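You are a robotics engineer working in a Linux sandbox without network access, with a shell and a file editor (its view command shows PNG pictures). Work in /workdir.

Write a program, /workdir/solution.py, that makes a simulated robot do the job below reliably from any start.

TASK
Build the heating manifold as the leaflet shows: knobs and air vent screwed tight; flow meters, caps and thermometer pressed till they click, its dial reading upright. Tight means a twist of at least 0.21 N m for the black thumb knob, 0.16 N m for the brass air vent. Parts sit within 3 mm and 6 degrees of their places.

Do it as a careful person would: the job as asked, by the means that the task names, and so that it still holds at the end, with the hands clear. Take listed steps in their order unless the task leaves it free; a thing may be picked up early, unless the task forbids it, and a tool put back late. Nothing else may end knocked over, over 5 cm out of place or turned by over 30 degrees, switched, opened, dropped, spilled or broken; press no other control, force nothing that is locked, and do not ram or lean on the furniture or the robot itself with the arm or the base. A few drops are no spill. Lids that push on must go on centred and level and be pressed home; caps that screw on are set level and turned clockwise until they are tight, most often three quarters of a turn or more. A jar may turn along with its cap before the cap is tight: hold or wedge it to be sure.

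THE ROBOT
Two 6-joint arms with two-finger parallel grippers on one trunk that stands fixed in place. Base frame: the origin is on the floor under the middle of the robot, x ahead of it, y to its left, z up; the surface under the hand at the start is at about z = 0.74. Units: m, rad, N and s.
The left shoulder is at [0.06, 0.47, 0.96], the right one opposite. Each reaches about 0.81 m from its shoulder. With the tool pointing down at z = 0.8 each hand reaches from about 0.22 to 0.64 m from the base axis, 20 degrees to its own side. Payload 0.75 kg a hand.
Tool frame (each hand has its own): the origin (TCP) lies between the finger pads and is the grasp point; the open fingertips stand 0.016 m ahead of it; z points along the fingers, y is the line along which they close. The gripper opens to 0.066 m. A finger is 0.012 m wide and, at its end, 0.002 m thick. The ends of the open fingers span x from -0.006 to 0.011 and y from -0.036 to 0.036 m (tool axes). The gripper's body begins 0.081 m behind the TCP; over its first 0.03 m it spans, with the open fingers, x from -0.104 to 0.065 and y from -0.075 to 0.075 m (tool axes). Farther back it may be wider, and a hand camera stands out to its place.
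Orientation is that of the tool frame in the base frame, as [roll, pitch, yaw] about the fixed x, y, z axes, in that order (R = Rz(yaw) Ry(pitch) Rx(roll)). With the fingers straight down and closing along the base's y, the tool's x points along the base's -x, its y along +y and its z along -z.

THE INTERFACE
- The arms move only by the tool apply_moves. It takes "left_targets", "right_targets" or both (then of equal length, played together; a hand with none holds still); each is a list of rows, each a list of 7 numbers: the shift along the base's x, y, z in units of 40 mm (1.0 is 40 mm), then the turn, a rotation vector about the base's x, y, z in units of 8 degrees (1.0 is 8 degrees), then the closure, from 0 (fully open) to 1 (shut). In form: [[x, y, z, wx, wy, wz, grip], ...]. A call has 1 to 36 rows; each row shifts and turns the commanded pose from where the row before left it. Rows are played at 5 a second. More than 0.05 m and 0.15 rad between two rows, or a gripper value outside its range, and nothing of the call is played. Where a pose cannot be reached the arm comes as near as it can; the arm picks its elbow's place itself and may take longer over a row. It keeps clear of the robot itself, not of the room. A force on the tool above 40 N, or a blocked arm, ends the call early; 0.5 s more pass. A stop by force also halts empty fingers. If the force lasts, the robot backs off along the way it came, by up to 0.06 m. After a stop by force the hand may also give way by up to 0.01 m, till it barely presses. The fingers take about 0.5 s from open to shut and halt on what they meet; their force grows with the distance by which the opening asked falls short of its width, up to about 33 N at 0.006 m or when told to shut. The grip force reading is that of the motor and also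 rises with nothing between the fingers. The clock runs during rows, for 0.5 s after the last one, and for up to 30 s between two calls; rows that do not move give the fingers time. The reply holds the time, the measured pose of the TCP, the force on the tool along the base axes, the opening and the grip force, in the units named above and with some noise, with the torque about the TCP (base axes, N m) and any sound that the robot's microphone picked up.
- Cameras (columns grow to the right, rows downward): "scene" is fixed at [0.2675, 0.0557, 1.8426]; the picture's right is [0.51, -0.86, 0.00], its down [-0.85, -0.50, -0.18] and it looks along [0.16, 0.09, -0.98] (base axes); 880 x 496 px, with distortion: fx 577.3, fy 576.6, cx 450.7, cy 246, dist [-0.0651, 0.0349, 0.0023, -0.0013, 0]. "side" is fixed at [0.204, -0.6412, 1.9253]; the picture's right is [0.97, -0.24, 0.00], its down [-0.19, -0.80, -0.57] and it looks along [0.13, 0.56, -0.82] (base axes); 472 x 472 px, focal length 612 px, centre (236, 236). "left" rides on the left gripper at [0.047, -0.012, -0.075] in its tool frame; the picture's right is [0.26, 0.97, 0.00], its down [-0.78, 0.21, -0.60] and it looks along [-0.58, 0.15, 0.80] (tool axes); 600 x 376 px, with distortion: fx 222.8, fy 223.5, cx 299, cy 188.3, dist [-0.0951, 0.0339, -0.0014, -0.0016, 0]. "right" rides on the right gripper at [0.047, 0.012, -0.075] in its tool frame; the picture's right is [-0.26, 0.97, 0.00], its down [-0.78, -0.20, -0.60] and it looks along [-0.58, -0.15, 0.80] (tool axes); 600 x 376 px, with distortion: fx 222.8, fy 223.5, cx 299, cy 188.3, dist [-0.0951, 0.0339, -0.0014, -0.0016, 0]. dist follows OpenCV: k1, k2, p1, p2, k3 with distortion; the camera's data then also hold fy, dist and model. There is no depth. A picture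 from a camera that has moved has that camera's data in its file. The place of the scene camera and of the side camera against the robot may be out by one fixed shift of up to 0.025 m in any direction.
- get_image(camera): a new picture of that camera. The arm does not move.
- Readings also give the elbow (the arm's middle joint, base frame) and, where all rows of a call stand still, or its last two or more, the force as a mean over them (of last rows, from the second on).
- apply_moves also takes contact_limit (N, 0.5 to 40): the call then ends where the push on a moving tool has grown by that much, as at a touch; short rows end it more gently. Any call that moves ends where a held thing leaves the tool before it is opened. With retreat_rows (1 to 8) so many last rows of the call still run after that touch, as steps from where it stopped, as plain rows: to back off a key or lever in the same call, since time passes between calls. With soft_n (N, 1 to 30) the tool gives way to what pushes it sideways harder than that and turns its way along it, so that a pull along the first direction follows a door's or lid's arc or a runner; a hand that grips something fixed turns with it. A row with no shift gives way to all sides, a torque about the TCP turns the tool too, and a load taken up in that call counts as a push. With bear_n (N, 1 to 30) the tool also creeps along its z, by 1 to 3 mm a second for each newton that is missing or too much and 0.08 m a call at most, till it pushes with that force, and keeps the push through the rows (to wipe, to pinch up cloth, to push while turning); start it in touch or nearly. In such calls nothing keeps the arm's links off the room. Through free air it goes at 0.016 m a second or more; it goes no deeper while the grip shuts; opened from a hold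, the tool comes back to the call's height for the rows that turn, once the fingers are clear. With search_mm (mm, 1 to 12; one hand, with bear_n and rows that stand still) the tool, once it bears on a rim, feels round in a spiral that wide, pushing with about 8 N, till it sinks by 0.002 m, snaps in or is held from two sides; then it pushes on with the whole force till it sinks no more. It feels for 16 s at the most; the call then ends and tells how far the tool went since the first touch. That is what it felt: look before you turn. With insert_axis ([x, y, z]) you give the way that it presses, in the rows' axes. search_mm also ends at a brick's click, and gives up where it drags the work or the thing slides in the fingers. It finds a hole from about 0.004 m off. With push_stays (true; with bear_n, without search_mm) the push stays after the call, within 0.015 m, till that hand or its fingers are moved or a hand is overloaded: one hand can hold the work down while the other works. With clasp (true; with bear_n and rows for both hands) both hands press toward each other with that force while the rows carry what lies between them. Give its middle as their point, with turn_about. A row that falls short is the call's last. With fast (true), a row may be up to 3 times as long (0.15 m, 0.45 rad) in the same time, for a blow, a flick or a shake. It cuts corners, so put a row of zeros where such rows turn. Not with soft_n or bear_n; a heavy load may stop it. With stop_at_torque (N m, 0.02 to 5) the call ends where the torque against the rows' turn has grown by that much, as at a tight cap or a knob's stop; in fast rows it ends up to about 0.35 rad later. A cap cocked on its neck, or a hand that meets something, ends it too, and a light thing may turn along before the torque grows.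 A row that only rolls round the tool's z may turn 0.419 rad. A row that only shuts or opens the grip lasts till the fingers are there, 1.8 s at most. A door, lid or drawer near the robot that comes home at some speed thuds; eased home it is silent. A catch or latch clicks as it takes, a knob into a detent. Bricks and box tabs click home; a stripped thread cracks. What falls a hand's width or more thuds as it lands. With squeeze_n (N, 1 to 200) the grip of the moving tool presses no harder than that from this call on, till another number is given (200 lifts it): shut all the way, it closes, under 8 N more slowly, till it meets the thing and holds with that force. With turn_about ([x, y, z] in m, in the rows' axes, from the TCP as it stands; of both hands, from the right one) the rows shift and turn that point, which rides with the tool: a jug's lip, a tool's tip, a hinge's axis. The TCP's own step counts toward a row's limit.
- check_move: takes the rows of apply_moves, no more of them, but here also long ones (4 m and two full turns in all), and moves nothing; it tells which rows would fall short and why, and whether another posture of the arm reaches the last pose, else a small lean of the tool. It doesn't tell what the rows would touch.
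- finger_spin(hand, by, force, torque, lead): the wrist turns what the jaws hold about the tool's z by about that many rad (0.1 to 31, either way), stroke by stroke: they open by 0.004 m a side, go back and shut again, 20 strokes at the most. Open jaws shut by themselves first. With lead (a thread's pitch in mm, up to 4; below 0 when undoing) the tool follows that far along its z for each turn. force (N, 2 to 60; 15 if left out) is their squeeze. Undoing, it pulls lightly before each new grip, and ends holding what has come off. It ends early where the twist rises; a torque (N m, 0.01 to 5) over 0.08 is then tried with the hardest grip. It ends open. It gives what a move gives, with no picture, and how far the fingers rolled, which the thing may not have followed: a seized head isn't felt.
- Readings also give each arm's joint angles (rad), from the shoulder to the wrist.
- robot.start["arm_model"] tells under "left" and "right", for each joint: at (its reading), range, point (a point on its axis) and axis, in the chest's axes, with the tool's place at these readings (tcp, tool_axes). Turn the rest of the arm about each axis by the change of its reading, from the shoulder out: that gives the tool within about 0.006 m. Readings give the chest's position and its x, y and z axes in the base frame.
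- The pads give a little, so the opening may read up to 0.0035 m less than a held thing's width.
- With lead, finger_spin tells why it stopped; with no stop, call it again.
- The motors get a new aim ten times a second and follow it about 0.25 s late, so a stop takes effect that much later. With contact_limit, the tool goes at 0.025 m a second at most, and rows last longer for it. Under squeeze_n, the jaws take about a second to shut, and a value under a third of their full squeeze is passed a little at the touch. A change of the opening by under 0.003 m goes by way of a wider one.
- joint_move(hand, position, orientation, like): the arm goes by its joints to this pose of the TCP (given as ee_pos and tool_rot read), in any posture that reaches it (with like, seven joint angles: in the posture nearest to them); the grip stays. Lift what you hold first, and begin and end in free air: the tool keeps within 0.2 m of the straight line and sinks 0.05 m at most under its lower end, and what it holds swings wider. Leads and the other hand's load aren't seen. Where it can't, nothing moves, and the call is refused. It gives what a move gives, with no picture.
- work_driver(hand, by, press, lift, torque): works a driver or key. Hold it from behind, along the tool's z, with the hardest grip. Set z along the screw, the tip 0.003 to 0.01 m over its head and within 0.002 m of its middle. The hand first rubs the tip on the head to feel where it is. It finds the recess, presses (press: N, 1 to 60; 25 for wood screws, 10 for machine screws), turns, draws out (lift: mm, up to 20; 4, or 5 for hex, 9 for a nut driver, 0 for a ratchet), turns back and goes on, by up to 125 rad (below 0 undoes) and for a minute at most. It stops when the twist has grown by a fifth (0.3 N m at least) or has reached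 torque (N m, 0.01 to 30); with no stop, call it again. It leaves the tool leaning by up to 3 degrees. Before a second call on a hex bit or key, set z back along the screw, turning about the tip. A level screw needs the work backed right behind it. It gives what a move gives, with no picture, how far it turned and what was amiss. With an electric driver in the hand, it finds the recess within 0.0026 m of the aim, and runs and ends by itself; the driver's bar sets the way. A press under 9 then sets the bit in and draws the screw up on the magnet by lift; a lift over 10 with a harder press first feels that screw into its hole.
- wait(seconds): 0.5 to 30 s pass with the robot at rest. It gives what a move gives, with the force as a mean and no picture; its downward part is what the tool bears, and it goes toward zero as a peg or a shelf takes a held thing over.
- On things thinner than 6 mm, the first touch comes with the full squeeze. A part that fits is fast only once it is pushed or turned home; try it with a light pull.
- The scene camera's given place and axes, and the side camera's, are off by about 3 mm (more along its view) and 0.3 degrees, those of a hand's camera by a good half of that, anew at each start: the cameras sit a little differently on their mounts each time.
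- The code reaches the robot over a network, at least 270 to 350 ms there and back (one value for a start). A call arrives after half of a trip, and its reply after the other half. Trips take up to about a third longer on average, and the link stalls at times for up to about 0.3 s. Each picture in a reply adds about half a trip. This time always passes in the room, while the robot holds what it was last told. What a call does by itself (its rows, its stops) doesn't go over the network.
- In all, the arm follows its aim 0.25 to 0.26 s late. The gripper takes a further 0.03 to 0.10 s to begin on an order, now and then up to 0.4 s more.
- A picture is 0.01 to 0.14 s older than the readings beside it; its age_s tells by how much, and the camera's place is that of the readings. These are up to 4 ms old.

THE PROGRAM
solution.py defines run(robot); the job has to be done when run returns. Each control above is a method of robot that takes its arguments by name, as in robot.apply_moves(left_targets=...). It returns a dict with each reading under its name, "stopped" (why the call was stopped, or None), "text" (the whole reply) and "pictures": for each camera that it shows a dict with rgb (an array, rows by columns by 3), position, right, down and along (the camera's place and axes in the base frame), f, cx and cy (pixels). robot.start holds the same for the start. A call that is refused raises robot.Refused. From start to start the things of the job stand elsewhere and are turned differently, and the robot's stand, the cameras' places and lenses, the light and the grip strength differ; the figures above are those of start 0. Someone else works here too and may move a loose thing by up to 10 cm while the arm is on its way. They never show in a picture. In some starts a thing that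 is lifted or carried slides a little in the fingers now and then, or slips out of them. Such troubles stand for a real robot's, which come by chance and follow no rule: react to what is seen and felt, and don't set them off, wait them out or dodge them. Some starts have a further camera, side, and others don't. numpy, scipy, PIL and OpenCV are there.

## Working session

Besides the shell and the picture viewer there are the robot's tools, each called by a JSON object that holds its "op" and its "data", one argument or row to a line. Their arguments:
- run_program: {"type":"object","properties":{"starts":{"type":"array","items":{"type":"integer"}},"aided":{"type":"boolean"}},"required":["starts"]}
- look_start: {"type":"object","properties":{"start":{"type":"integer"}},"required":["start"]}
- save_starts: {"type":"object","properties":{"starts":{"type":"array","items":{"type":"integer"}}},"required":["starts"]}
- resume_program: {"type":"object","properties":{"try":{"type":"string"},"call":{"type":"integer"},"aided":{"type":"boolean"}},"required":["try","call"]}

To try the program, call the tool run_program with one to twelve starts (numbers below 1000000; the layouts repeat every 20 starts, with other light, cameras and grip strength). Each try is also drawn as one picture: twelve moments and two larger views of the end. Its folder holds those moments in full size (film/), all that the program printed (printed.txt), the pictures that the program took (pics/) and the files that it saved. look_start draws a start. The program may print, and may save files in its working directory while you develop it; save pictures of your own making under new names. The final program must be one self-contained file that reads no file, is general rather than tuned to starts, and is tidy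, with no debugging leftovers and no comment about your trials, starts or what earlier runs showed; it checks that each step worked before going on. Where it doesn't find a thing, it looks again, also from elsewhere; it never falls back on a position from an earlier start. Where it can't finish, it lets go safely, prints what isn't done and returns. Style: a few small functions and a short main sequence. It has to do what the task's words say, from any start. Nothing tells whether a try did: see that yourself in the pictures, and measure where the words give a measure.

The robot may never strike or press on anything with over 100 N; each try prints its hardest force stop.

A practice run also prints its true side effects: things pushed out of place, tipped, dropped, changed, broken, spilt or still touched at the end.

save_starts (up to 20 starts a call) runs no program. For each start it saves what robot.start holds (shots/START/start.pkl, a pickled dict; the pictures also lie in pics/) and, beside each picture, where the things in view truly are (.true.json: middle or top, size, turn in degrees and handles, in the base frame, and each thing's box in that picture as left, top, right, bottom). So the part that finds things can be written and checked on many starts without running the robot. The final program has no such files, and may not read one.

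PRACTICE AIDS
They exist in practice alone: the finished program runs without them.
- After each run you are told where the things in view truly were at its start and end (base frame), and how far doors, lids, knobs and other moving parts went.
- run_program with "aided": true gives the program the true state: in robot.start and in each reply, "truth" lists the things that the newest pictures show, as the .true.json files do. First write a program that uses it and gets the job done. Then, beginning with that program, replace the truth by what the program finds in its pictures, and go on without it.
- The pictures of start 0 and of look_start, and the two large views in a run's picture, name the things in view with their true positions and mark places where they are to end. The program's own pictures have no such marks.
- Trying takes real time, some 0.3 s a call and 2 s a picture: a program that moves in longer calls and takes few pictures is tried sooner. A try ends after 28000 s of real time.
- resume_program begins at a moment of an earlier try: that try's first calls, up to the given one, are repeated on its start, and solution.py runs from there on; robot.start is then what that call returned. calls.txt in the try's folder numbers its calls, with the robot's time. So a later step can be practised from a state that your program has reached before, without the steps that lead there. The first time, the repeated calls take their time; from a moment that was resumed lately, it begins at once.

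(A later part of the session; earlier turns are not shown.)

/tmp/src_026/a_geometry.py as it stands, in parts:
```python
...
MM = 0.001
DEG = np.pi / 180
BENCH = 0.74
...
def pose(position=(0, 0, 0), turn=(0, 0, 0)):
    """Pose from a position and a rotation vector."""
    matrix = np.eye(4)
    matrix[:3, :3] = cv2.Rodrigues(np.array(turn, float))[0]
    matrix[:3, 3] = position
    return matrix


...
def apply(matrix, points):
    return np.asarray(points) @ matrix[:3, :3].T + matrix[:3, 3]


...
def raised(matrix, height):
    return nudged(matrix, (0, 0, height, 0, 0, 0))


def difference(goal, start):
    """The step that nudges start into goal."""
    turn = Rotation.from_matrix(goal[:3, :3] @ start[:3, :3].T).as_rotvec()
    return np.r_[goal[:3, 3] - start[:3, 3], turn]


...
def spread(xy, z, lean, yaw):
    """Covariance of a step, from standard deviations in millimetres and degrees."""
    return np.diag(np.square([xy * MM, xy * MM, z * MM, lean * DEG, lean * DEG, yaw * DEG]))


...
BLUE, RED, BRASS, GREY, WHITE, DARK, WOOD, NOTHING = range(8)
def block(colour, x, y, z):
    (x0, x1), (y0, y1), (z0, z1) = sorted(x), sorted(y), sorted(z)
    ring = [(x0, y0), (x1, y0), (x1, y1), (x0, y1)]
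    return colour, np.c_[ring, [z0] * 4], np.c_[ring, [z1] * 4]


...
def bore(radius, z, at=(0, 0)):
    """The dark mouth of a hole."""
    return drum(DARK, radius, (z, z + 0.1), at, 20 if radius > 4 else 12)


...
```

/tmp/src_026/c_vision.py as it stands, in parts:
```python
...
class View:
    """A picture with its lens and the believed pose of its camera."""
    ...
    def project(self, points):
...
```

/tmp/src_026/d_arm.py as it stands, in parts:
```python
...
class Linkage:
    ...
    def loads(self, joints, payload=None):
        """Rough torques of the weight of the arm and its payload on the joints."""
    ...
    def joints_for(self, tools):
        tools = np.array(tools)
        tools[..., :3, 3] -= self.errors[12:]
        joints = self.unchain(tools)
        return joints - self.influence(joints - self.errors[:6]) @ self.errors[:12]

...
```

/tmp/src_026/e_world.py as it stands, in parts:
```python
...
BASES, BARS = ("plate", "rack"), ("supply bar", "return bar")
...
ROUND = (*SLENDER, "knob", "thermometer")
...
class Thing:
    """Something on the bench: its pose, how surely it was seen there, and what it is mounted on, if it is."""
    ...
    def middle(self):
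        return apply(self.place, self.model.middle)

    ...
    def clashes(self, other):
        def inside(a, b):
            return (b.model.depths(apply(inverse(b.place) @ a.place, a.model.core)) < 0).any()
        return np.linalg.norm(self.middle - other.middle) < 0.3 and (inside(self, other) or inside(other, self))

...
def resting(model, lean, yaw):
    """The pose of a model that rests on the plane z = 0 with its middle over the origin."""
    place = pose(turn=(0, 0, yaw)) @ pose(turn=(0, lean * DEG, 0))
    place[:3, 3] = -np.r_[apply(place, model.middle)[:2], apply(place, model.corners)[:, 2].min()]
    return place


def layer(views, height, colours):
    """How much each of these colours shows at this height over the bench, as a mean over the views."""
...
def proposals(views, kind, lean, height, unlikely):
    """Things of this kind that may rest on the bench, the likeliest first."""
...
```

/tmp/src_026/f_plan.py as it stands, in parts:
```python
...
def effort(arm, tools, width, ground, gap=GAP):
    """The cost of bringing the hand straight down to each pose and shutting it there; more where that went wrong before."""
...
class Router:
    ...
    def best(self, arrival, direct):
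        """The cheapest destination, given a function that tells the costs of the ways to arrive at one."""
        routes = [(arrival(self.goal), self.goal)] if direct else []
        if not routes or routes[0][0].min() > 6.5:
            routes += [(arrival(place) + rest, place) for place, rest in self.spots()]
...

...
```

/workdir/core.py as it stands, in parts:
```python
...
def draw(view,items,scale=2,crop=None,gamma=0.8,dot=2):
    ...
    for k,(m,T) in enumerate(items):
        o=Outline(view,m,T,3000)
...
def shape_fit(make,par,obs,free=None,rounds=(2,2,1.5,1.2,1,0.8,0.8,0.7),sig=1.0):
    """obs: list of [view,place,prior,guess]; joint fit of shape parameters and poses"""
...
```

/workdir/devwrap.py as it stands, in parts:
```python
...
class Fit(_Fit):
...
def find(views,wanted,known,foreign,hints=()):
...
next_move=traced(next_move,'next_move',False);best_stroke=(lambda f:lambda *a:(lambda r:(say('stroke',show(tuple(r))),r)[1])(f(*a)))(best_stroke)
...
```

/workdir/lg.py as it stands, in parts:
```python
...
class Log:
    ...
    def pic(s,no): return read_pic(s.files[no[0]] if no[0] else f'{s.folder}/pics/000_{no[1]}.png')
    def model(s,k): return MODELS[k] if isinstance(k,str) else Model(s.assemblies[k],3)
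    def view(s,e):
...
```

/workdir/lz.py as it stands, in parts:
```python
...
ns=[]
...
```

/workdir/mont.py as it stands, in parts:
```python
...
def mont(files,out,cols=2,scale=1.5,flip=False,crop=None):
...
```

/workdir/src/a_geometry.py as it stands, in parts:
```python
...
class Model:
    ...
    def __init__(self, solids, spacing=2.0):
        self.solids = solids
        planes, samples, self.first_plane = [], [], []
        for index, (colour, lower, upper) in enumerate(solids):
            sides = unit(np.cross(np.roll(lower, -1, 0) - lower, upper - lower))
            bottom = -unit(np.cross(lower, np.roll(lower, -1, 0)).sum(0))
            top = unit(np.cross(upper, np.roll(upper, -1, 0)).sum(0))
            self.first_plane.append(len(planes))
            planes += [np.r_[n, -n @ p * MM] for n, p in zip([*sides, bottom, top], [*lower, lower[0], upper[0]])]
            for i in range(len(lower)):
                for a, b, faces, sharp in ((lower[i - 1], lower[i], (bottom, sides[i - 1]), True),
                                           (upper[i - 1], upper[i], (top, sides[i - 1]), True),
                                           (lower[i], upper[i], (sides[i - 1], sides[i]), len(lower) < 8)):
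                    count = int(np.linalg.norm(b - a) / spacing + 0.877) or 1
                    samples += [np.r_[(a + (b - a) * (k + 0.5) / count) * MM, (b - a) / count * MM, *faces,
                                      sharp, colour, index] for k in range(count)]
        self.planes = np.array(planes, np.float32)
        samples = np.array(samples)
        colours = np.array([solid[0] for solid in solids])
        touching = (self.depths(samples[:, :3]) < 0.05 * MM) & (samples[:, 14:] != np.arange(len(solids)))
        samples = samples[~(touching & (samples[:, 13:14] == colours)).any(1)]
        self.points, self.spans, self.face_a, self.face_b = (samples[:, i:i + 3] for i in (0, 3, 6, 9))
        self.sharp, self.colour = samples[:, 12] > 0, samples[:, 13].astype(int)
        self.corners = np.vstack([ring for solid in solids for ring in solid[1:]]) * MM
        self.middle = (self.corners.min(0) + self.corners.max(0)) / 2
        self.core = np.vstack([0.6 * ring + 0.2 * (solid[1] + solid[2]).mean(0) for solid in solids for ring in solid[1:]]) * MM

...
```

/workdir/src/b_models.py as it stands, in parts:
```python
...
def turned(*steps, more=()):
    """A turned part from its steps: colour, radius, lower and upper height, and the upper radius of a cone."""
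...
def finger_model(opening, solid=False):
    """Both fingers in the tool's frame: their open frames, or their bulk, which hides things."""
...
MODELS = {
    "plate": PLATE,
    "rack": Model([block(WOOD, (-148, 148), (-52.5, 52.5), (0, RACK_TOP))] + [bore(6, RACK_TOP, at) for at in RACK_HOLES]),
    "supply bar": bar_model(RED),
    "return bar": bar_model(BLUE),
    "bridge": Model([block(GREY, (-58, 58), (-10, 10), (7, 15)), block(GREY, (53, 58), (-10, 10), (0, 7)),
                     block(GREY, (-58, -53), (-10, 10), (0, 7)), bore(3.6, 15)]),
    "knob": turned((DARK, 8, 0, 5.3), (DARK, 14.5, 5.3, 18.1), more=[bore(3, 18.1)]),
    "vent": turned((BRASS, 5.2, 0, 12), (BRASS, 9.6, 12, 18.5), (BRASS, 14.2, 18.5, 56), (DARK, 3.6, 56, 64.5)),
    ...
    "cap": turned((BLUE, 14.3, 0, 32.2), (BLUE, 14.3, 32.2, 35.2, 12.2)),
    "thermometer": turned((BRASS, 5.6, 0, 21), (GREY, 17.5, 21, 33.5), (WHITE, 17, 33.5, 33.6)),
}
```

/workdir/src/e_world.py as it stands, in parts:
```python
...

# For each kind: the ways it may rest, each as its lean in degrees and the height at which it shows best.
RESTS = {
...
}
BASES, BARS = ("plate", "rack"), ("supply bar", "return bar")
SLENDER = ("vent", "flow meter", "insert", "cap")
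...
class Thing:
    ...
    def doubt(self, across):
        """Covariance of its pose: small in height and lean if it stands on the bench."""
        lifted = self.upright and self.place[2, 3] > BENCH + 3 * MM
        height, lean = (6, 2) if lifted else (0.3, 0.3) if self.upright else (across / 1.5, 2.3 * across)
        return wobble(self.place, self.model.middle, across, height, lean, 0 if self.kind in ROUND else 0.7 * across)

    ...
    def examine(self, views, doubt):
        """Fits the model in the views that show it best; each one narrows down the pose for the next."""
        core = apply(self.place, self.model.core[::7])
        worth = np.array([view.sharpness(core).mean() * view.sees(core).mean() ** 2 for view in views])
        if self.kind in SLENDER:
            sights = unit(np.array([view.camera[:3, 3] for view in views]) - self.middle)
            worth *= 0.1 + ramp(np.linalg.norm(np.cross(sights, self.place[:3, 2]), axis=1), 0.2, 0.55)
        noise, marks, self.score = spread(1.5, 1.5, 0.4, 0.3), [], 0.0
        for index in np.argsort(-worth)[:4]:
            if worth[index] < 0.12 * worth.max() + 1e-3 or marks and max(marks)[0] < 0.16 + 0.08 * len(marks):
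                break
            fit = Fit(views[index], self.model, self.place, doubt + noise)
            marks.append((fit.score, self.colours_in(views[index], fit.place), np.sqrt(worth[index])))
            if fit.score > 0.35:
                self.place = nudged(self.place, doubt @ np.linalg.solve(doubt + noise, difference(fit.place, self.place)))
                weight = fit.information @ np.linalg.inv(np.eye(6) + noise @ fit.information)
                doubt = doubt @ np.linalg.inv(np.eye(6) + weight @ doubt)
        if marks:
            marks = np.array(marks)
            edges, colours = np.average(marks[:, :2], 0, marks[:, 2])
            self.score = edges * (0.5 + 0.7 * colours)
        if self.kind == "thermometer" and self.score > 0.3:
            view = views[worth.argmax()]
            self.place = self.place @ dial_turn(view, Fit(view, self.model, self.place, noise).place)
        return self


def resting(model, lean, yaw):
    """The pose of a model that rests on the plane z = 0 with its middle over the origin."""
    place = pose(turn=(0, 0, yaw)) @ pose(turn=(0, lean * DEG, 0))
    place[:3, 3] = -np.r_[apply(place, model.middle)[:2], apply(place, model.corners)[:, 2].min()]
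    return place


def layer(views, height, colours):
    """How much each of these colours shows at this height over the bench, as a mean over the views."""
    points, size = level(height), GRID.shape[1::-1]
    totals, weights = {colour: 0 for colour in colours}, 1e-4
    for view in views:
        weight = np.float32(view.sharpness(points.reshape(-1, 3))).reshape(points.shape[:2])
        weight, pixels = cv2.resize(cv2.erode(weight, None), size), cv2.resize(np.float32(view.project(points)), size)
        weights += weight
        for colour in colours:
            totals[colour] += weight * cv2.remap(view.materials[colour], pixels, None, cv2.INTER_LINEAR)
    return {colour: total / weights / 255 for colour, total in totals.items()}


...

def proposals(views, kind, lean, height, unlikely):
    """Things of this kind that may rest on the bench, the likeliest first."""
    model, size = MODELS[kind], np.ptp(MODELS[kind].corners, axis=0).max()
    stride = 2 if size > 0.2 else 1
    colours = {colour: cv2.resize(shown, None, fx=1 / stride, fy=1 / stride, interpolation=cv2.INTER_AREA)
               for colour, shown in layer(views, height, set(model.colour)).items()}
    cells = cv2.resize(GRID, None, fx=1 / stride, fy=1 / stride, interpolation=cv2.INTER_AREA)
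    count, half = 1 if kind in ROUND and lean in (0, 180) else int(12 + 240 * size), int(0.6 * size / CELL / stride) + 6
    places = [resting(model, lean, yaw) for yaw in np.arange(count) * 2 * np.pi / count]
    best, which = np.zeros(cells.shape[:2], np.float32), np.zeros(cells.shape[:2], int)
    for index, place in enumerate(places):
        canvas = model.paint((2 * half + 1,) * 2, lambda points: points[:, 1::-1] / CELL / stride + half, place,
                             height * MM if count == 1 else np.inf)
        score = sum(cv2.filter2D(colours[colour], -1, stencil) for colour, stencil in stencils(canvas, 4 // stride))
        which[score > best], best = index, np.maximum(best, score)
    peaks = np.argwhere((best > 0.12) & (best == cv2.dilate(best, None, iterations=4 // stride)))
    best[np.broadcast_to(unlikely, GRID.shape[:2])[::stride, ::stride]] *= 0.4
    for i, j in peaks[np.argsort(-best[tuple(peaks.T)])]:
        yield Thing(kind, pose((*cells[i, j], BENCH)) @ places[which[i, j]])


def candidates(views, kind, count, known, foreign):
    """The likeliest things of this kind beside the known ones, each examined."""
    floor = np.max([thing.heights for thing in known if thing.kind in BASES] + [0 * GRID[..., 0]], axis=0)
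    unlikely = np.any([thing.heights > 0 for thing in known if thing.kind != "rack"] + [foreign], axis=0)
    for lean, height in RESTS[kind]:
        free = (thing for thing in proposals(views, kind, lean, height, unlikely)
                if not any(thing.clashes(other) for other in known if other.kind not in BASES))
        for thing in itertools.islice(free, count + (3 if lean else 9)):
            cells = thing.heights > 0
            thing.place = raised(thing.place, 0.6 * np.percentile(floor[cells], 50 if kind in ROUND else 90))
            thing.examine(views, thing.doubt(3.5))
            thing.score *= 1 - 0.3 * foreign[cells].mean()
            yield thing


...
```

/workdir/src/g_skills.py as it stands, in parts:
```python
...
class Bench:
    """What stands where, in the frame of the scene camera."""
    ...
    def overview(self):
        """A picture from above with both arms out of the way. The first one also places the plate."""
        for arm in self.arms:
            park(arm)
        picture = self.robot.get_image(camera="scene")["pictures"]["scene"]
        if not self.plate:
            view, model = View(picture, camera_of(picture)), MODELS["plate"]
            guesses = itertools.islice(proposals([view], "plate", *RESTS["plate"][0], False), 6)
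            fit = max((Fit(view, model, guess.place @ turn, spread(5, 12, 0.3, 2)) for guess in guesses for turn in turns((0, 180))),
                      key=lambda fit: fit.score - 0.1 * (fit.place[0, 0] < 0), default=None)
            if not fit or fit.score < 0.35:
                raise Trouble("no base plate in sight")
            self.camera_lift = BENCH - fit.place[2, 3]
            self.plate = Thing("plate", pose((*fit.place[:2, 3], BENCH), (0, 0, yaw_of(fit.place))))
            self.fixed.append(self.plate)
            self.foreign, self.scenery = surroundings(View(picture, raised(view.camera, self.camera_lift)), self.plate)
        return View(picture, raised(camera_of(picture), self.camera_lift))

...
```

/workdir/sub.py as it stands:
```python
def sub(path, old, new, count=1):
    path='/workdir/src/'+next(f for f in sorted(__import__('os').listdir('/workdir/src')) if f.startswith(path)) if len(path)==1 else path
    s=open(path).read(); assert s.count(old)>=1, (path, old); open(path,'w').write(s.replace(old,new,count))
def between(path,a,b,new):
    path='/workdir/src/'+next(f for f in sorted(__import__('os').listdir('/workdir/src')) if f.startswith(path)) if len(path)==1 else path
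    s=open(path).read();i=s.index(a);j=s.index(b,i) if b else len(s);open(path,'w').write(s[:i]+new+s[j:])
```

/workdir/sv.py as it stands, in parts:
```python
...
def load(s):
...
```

```bash
cd /workdir && python3 - <<'E'
import pickle,numpy as np
for s,n,h in ((167,76,'left'),(161,224,'left'),(161,269,'left'),(178,544,'right')):
    L=pickle.load(open('runs/026_start%d/log.pkl'%s,'rb'));C={c[0]:c for c in L['calls']}
    print(s,[(k,C[k][3].get(h+'_gripper_width'),C[k][3].get(h+'_grip_force'),round(C[k][3]['clock'],1),C[k][2].get('squeeze_n')) for k in (n-1,n,n+1) if C[k][1]!='get_image'],[ (t['centre'],t['yaw']) for t in C[n][3]['truth'] if 'bar' in t['name']])
E
python3 lg.py 026_167 53f
```

```text
167 [(75, 0.0451, 0.1, 187.0, None), (76, 0.0295, 32.3, 188.2, 200), (77, 0.0399, 0.0, 189.9, 200)] [([0.506, 0.049, 0.786], -90.0), ([0.241, -0.008, 0.762], -86.0)]
161 [(223, 0.0449, 0.0, 551.7, None), (224, 0.0278, 19.6, 553.2, 200), (225, 0.0379, 0.0, 554.9, 200)] [([0.509, 0.049, 0.792], -88.0), ([0.224, 0.042, 0.762], 89.0)]
161 [(268, 0.045, 0.0, 683.1, None), (269, 0.0301, 19.9, 684.4, 200), (270, 0.0398, 0.1, 685.6, 200)] [([0.507, 0.049, 0.792], -89.0), ([0.224, 0.042, 0.762], 89.0)]
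178 [(543, 0.0451, 0.0, 1070.1, None), (544, 0.0295, 33.1, 1071.4, 200), (545, 0.0398, 0.1, 1072.7, 200)] [([0.407, -0.15, 0.762], 90.0), ([0.306, 0.05, 0.762], -90.0)]
```

```bash
cd /workdir && cat > /tmp/a.py <<'E'
import sys;sys.argv=sys.argv[:1]
exec(open('lg.py').read().split("if __name__")[0])
L=Log('026_173')
make=lambda p:turned((BRASS,p['r0'],0,p['z0']),(GREY,p['r1'],p['z0'],p['z1']),(GREY,p['r2'],p['z1'],p['z2'],p['r3']),(GREY,p['r3'],p['z2'],33.5),(WHITE,17,33.5,33.6))
par=dict(r0=5.6,z0=13,r1=7.5,z1=21,r2=15.5,z2=23,r3=17.5)
m=make(par);obs=[]
for i in (45,46,63,64):
    e=L.events[i];v=L.view(e);G=pose((.697,.060,BENCH))@resting(m,180,0);pr=spread(6,2,1.5,0);f=Fit(v,m,G,pr);print(i,f.score,difference(f.place,G)[:3]*1e3);obs.append([v,f.place,pr,G])
for i,e in enumerate(L.events):
    if e['kind']=='thermometer' and e['place'][2,2]>.9 and e['score']>.5: obs.append([L.view(e),e['place'],e['prior'],e['guess']])
for r in ('026_169','026_165','026_170'):
    K=Log(r);es=[e for e in K.events if e['kind']=='thermometer' and e['place'][2,2]>.9 and e['score']>.4]
    obs+=[[K.view(e),e['place'],e['prior'],e['guess']] for e in es[:4]]
print(len(obs));par=shape_fit(make,par,obs,sig=2);m=make(par);ims=[]
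for v,T,_,_ in obs[:4]+obs[-6::3]:
    c=v.project(apply(T,m.middle));c=np.clip(c,(75,60),v.size-(75,60));ims.append(draw(v,[(m,T)],3,(c[0]-75,c[1]-60,c[0]+75,c[1]+60))[:355,:445])
mont(ims,'v/a.png',3,1)
E
python3 - < /tmp/a.py
```

```text
45 0.5421597602177719 [-22.60981019   9.15707746   3.20220909]
46 0.5686128301396524 [-20.58397168   6.7228253    0.79479573]
63 0.36527751753242976 [-5.24916864  1.95009455 -8.22910581]
64 0.44773593545516993 [ 4.70494933  1.40136318 -0.15655594]
16
r0=5.30(0.06), z0=12.49(0.23), r1=7.34(0.14), z1=21.60(0.17), r2=16.81(0.13), z2=22.03(0.79), r3=17.04(0.03)
```

View /workdir/v/a.png

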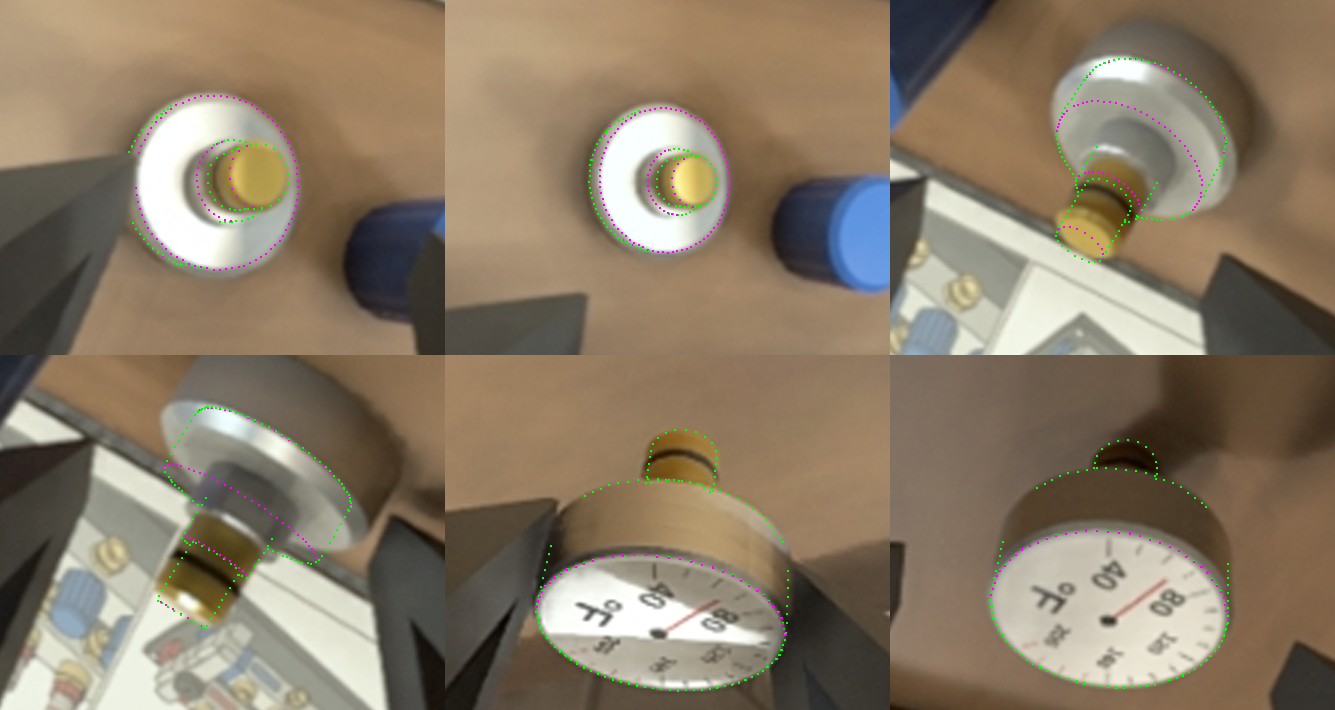

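```bash
cd /workdir && sed -i 's/(.697,.060,BENCH)/(.674,.068,BENCH)/; s/pr=spread(6,2,1.5,0)/pr=spread(5,2,1,0)/; s/z1=21,r2=15.5,z2=23/z1=20,r2=15.5,z2=22/' /tmp/a.py && python3 - < /tmp/a.py
```

```text
45 0.5251693546018428 [0.46198206 0.85630581 2.68059011]
46 0.5683450529287596 [ 2.45481398 -1.55155178  0.32351869]
63 0.33142783811789805 [ 5.79011446 -2.59584526  4.6543101 ]
64 0.5105126879676869 [-0.20050824 -1.51293429  2.18117486]
16
r0=5.31(0.06), z0=13.49(0.18), r1=6.43(0.14), z1=21.20(0.12), r2=16.50(0.10), z2=22.20(0.51), r3=17.06(0.03)
```

View /workdir/v/a.png

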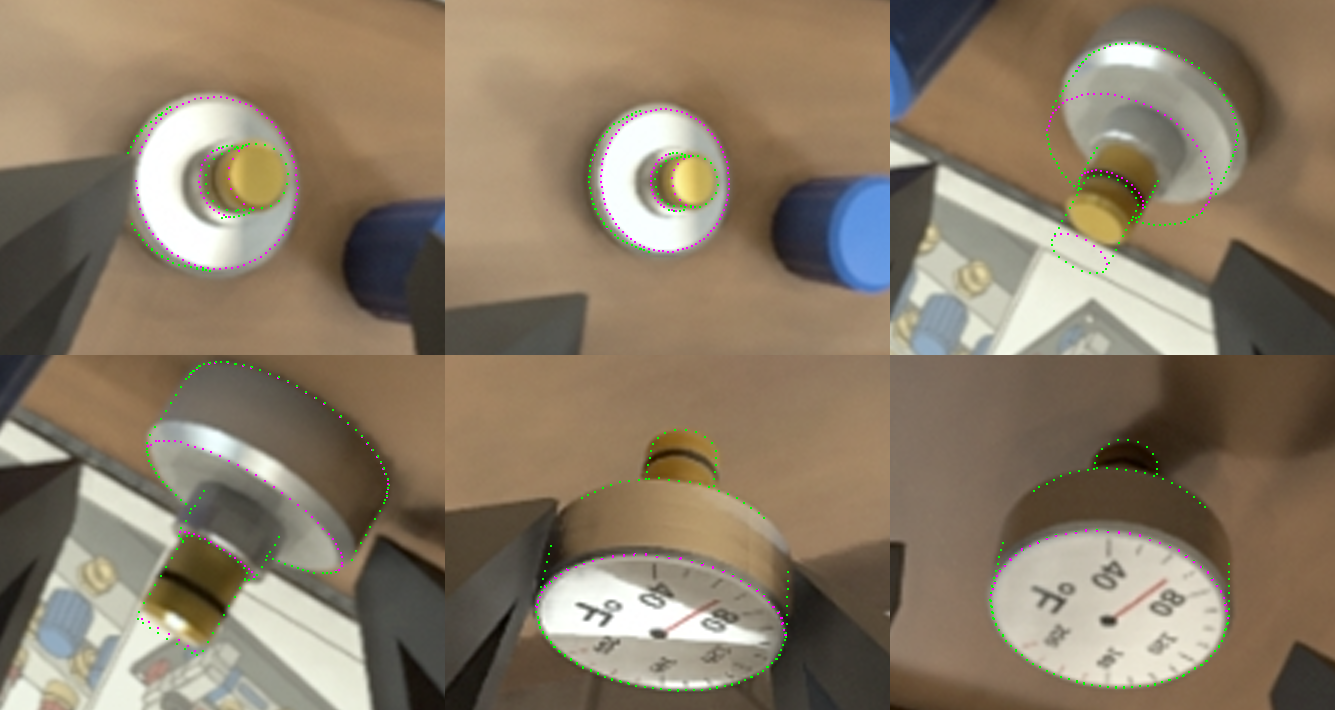

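```bash
cd /workdir
cat > rs.py <<'E'
# rebuild a Bench, or the arguments of find, from a logged survey
import sys;A=sys.argv[1:];sys.argv=sys.argv[:1]
exec(open('/workdir/lg.py').read().split("if __name__")[0])
cv2.setNumThreads(1);np.set_printoptions(precision=2,suppress=True,linewidth=200)
class Fk: pass
def survey_at(L,n): return [s for s in L.surveys if s['n']<=n][-1]
def known_of(s):
    K=[]
    for k,p,base in s['known']:
        t=Thing(k,p);t.base=next((o for o in K if o.kind==base),None);K.append(t)
    return K
def bench_at(L,n):
    s=survey_at(L,n);r=Fk();r.start=dict(L.start,pictures={h:L.pic((0,h)) for h in ('left','right')});b=Bench(r)
    for a,e in zip(b.arms,s['errors']): a.errors=e
    b.fixed=known_of(s)+[Thing(k,p) for k,p,_ in s['found'] if k=='rack'];b.plate=b.fixed[0];b.loose=[Thing(k,p) for k,p,_ in s['found'] if k!='rack'];b.foreign=s['foreign'];b.scenery=s['scenery'];return b
def views_of(L,s):
    C={c[0]:c[3] for c in L.calls};V=[]
    for no,cam,occ in s['views']:
        w=[r[no[1]+'_gripper_width'] for n,r in C.items() if n<=no[0] and no[1]+'_gripper_width' in r][-1:] or [.066]
        V.append(View(L.pic(no),cam,[(MODELS[k] if k!='f' else finger_model(round(w[0]*1000),True),p) for k,p in occ]))
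    return V
def refind(L,n,hints=True):
    s=survey_at(L,n);return find(views_of(L,s),s['wanted'],known_of(s),s['foreign'],[Thing(k,p) for k,p in s['hints']] if hints else ())
def name(t): return '%s(%.0f %.0f %.0f l%.0f)%.2f'%(t.kind[:6],*t.middle*1000,np.degrees(np.arccos(np.clip(t.place[2,2],-1,1))),t.score)
E
cat > /tmp/a.py <<'E'
exec(open('rs.py').read())
L=Log('026_178');b=bench_at(L,40);t=[t for t in b.loose if t.kind=='supply bar'][0];t.place=pose((.396,-.261,.7401),(0,0,59.3*DEG))
b.loose=[o for o in b.loose if not(o.middle[0]>.62 and o.kind in('insert','cap'))]
m=next_move(b,0);a=m.arm;print(m.cost,a.name);G=m.router.goal
print(a.joints_for(t.place@m.grip),a.joints_for(G@m.grip),a.joints_for(raised(G@m.grip,.05)),a.loads(a.joints_for(G@m.grip),6)[1])
for d in ((0,0,0),(3,0,0),(-3,0,0),(0,3,0),(0,-3,0),(0,5,0),(0,-5,0)):
    T=G@pose((0,0,.04))@pose(turn=np.array(d)*DEG)@pose((0,0,-.04))@m.grip;print(d,effort(a,T[None],21,m.router.ground),a.joints_for(T))
E
python3 - < /tmp/a.py; ./ll 026 178 132 146 | grep -a -e 'fit#' -e approach;  python3 tr.py 026_178 supply 840 870
```

```text
3.795101563397385 right
[ 0.21  0.65  1.76  0.8   1.11 -2.36] [ 0.74  1.17  0.61  0.33  0.68 -0.48] [ 0.74  1.1   0.57  0.3   0.78 -0.43] 17.399840066515928
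(0, 0, 0) [2.43] [ 0.74  1.17  0.61  0.33  0.68 -0.48]
(3, 0, 0) [2.21] [ 0.73  1.14  0.69  0.43  0.6  -0.56]
(-3, 0, 0) [inf] [ 0.75  1.22  0.49  0.25  0.77 -0.42]
(0, 3, 0) [inf] [ 0.73  1.22  0.48  0.35  0.79 -0.45]
(0, -3, 0) [2.14] [ 0.75  1.13  0.7   0.31  0.59 -0.49]
(0, 5, 0) [inf] [ 0.72  1.29  0.34  0.35  0.88 -0.42]
(0, -5, 0) [2.09] [ 0.75  1.11  0.75  0.3   0.53 -0.5 ]
132 fit#52 supply bar 0.60/0.86 [-0.9 -0.9 -0.5|-0.6 0.2 -0.9]
132 fit#53 supply bar 0.53/0.68 [-0.5 -0.4 -0.8|-0.8 0.1 -1]
132 fit#54 supply bar 0.47/0.92 [-1.3 -1.7 -0.6|-0.9 0.3 -0.9]
132 approach R supply bar(396 -261 740.1 y59.3) (-1.3 -2.3 48.3|19.1 34.6 y-120) 45
135 fit#55 supply bar 0.59/0.60 [-0.2 1.7 -2.6|0.7 0.2 0.3]
135 fit#56 supply bar 0.49/0.75 [-0.7 2 -2.4|1 0.5 0.6]
135 fit#57 supply bar 0.53/0.43 [0 1.8 -2.9|0.8 0.2 0.3]
138 fit#58 supply bar 0.49/0.63 [-0.2 -0.3 0.9|0.2 -0.2 0.3]
138 fit#59 supply bar 0.47/0.72 [-0.4 -0.5 0.8|0.1 0 0.4]
138 fit#60 supply bar 0.47/0.53 [-0.1 -0.1 0.9|0.2 -0.1 0.3]
145 fit#61 supply bar 0.47/0.61 [1.6 2.6 0.7|1.8 -1.1 -0.9]
145 fit#62 supply bar 0.47/0.62 [1.8 2.8 0.7|1.7 -1.2 -1.1]
853 408 -149 762 y90.0 t0 | 
```

```bash
cd /workdir && cp -r src /tmp/src_ctx8a && cat > /tmp/a.py <<'E'
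from sub import *
# ---- geometry, models
sub('a','''        self.middle = (self.corners.min(0) + self.corners.max(0)) / 2
''','''        self.feet = np.vstack([ring for solid in solids for ring in solid[1:] if np.ptp(ring, axis=0).max() > 8]) * MM
        self.middle = (self.corners.min(0) + self.corners.max(0)) / 2
''')
sub('b','''block(GREY, (-58, -53), (-10, 10), (0, 7)), bore(3.6, 15)]),''','''block(GREY, (-58, -53), (-10, 10), (0, 7)), bore(3.6, 15), bore(3.6, 6.9)]),''')
sub('b','more=[bore(3, 18.1)]','more=[bore(3, 18.1), bore(3, -0.1)]')
sub('b','turned((BRASS, 5.6, 0, 21), (GREY, 17.5','turned((BRASS, 5.5, 0, 13), (GREY, 7.2, 13, 21), (GREY, 17.5')
# ---- world
between('e','# For each kind: the ways','BASES, BARS','''# For each kind: the ways it may rest, each with its lean and roll in degrees and the height at which it shows best.
Rest = collections.namedtuple("Rest", "lean height roll", defaults=(0,))
RESTS = {kind: [Rest(*rest) for rest in rests] for kind, rests in {
    "plate": [(0, 14)], "rack": [(0, 18.5)], "supply bar": [(0, 31)], "return bar": [(0, 31)],
    "bridge": [(0, 15.5), (180, 9), (0, 18, 90)], "knob": [(0, 15), (90, 20), (180, 12)],
    "vent": [(0, 42), (90, 15), (180, 36)], "flow meter": [(0, 48), (0, 24), (95, 12), (55, 25)],
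    "insert": [(0, 18), (76, 12), (180, 13)], "cap": [(0, 25), (90, 15), (180, 25)],
    "thermometer": [(0, 33.6), (61, 18), (90, 20), (180, 14)],
}.items()}
''')
sub('e','''        lifted = self.upright and self.place[2, 3] > BENCH + 3 * MM
        height, lean = (6, 2) if lifted else (0.3, 0.3) if self.upright else (across / 1.5, 2.3 * across)
''','''        stands, lifted = abs(self.place[2, 2]) > np.cos(12 * DEG), apply(self.place, self.model.feet)[:, 2].min() > BENCH + 3 * MM
        height, lean = (across / 1.5, 2.3 * across) if not stands else (6, 2) if lifted else (0.3, 0.3)
''')
sub('e','''        if self.kind == "thermometer" and self.score > 0.3:''','''        if self.kind == "thermometer" and self.score > 0.3 and self.place[2, 2] > 0.3:''')
between('e','def resting(','def layer','''def resting(model, lean, yaw, roll=0):
    """The pose of a model that rests on the plane z = 0 with its middle over the origin."""
    place = pose(turn=(0, 0, yaw)) @ pose(turn=(roll * DEG, lean * DEG, 0))
    place[:3, 3] = -np.r_[apply(place, model.middle)[:2], apply(place, model.feet)[:, 2].min()]
    return place


''')
sub('e','def proposals(views, kind, lean, height, unlikely):','def proposals(views, kind, rest, unlikely):')
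sub('e','layer(views, height, set(model.colour))','layer(views, rest.height, set(model.colour))')
sub('e','kind in ROUND and lean in (0, 180)','kind in ROUND and rest.lean in (0, 180)')
sub('e','resting(model, lean, yaw) for yaw in np.arange','resting(model, rest.lean, yaw, rest.roll) for yaw in np.arange')
sub('e','                             height * MM if','                             rest.height * MM if')
sub('e','''    for lean, height in RESTS[kind]:
        free = (thing for thing in proposals(views, kind, lean, height, unlikely)''','''    for rest in RESTS[kind]:
        free = (thing for thing in proposals(views, kind, rest, unlikely)''')
sub('e','count + (3 if lean else 9)','count + (3 if rest.lean or rest.roll else 9)')
sub('g','*RESTS["plate"][0], False','RESTS["plate"][0], False')
E
python3 - < /tmp/a.py; cat > t_re.py <<'E'
# python3 t_re.py 026_160:1030 ... : re-run find on a logged survey; shows what is not upright and the rivals
exec(open('rs.py').read())
LOG=[];_c=candidates
def candidates(*a):
    for t in _c(*a): LOG.append(t);yield t
for a in A:
    run,n=a.split(':');L=Log(run);LOG.clear();t=time.time();s=survey_at(L,int(n.strip('f')));F=refind(L,int(n.strip('f')),'f' not in n);R=sorted([f for f in LOG if f not in F and f.score],key=lambda f:-f.score);M=[]
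    for o in F:
        r=[f for f in R if f.kind!='rack' and o.kind!='rack' and f.clashes(o) and (f.kind!=o.kind or abs(f.place[2,2]-o.place[2,2])>.3)]
        if r: M.append((o.score-r[0].score,name(o)+' vs '+name(r[0])))
    print(a,'%d/%d %.0fs'%(len(F),len(s['wanted']),time.time()-t),'odd:',*[name(f) for f in F if not f.upright],'| rivals:',*[m[1] for m in sorted(M)[:3]],'| false:',*[name(f) for f in R if f.kind!='rack' and not any(f.clashes(o) for o in F if o.kind!='rack')][:2],flush=True)
E
(python3 t_re.py 026_160:1030 026_167:210 026_171:515 026_173:76 > /tmp/o1 2>&1 & python3 t_re.py 026_173:127 026_168:755 026_171:880 026_161:1150 > /tmp/o2 2>&1; wait); cat /tmp/o1 /tmp/o2
```

```text
026_160:1030 6/6 8s odd: insert(537 282 750 l180)0.64 | rivals: insert(537 282 750 l180)0.64 vs insert(531 281 754 l0)0.47 | false: insert(524 62 760 l75)0.57 insert(525 59 757 l179)0.44
026_167:210 18/18 18s odd: vent(396 217 756 l90)0.61 bridge(346 17 747 l180)0.84 | rivals: insert(589 67 754 l0)0.57 vs insert(593 65 752 l63)0.56 bridge(346 17 747 l180)0.84 vs bridge(346 16 747 l0)0.73 flow m(213 213 769 l0)0.44 vs bridge(202 196 748 l0)0.10 | false: bridge(662 -31 760 l125)0.43 bridge(401 82 753 l2)0.41
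026_171:515 15/15 17s odd: | rivals: knob(432 -187 749 l0)0.45 vs knob(433 -186 749 l180)0.44 insert(266 201 754 l0)0.51 vs insert(268 199 750 l180)0.39 insert(323 442 754 l0)0.55 vs insert(325 444 750 l180)0.41 | false: insert(370 502 754 l0)0.20 flow m(520 -82 791 l0)0.17
026_173:76 20/20 11s odd: thermo(675 66 757 l180)0.54 | rivals: insert(495 253 760 l1)0.51 vs insert(496 253 766 l179)0.51 insert(268 225 754 l0)0.54 vs insert(270 223 750 l180)0.43 thermo(675 66 757 l180)0.54 vs thermo(681 64 755 l81)0.36 | false: thermo(701 -238 751 l64)0.25 thermo(693 -241 757 l0)0.23
026_173:127 20/20 11s odd: thermo(675 66 757 l180)0.54 | rivals: insert(496 253 759 l5)0.54 vs insert(499 252 761 l62)0.53 insert(268 225 754 l0)0.52 vs insert(270 223 750 l180)0.43 thermo(675 66 757 l180)0.54 vs thermo(681 64 756 l81)0.38 | false: thermo(703 -238 750 l62)0.25 thermo(694 -241 757 l0)0.24
026_168:755 12/13 13s odd: | rivals: insert(371 34 754 l0)0.50 vs insert(372 35 750 l180)0.40 flow m(576 157 769 l0)0.54 vs flow m(580 158 750 l95)0.17 | false: insert(478 -15 756 l56)0.31 insert(474 -14 755 l180)0.28
026_171:880 14/15 20s odd: | rivals: insert(266 202 754 l0)0.49 vs insert(268 199 750 l180)0.39 insert(618 260 754 l1)0.55 vs insert(620 259 750 l180)0.38 vent(386 468 773 l1)0.54 vs vent(388 464 764 l180)0.32 | false: flow m(520 -80 791 l0)0.16 knob(738 640 754 l90)0.15
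026_161:1150 9/9 7s odd: | rivals: insert(478 220 754 l0)0.52 vs insert(482 218 750 l180)0.41 insert(383 185 754 l0)0.54 vs insert(384 183 750 l180)0.42 insert(324 187 754 l0)0.51 vs insert(323 184 750 l180)0.38 | false: insert(448 272 765 l0)0.11 insert(550 266 761 l180)0.10
```

```bash
cd /workdir && python3 tt.py 026_167 210 insert; python3 tt.py 026_173 76 insert; python3 tt.py 026_168 760 meter;  python3 lz.py 026_171 432,-187,749 35 479-521 && cp v/a.png v/b.png && python3 lg.py 026_171 166 167 168 $(./ll 026 171 515 527 | grep -a 'fit#.* knob' | head -3 | sed -E 's/.*fit#([0-9]+).*/\1/') && python3 -c "
import cv2,numpy as np
a,b=cv2.imread('v/a.png'),cv2.imread('v/b.png');b=cv2.resize(b,None,fx=.7,fy=.7);W=a.shape[1];c=np.zeros((b.shape[0],W,3),np.uint8);c[:,:b.shape[1]]=b;cv2.imwrite('v/a.png',np.vstack([c,a]))"
```

```text
210 apply_moves : brass valve in 271 172 754 y29.0 t0 [19. 19. 29.] | brass valve in 606 409 754 y110.0 t0 [19. 19. 29.] | brass valve in 594 73 754 y-20.0 t0 [19. 19. 29.] | brass valve in 536 377 754 y16.0 t0 [19. 19. 29.] | 
76 apply_moves : brass valve in 259 305 754 y137.0 t0 [19. 19. 29.] | brass valve in 571 395 754 y-13.0 t0 [19. 19. 29.] | brass valve in 258 237 754 y28.0 t0 [19. 19. 29.] | brass valve in 484 265 761 y-90.0 t0 [19. 19. 29.] | 
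760 apply_moves : flow meter 308 481 769 y169.0 t0 [23. 20. 58.] | flow meter 307 414 769 y-156.0 t0 [23. 20. 58.] | flow meter 589 163 769 y-44.0 t0 [23. 20. 58.] | 
```

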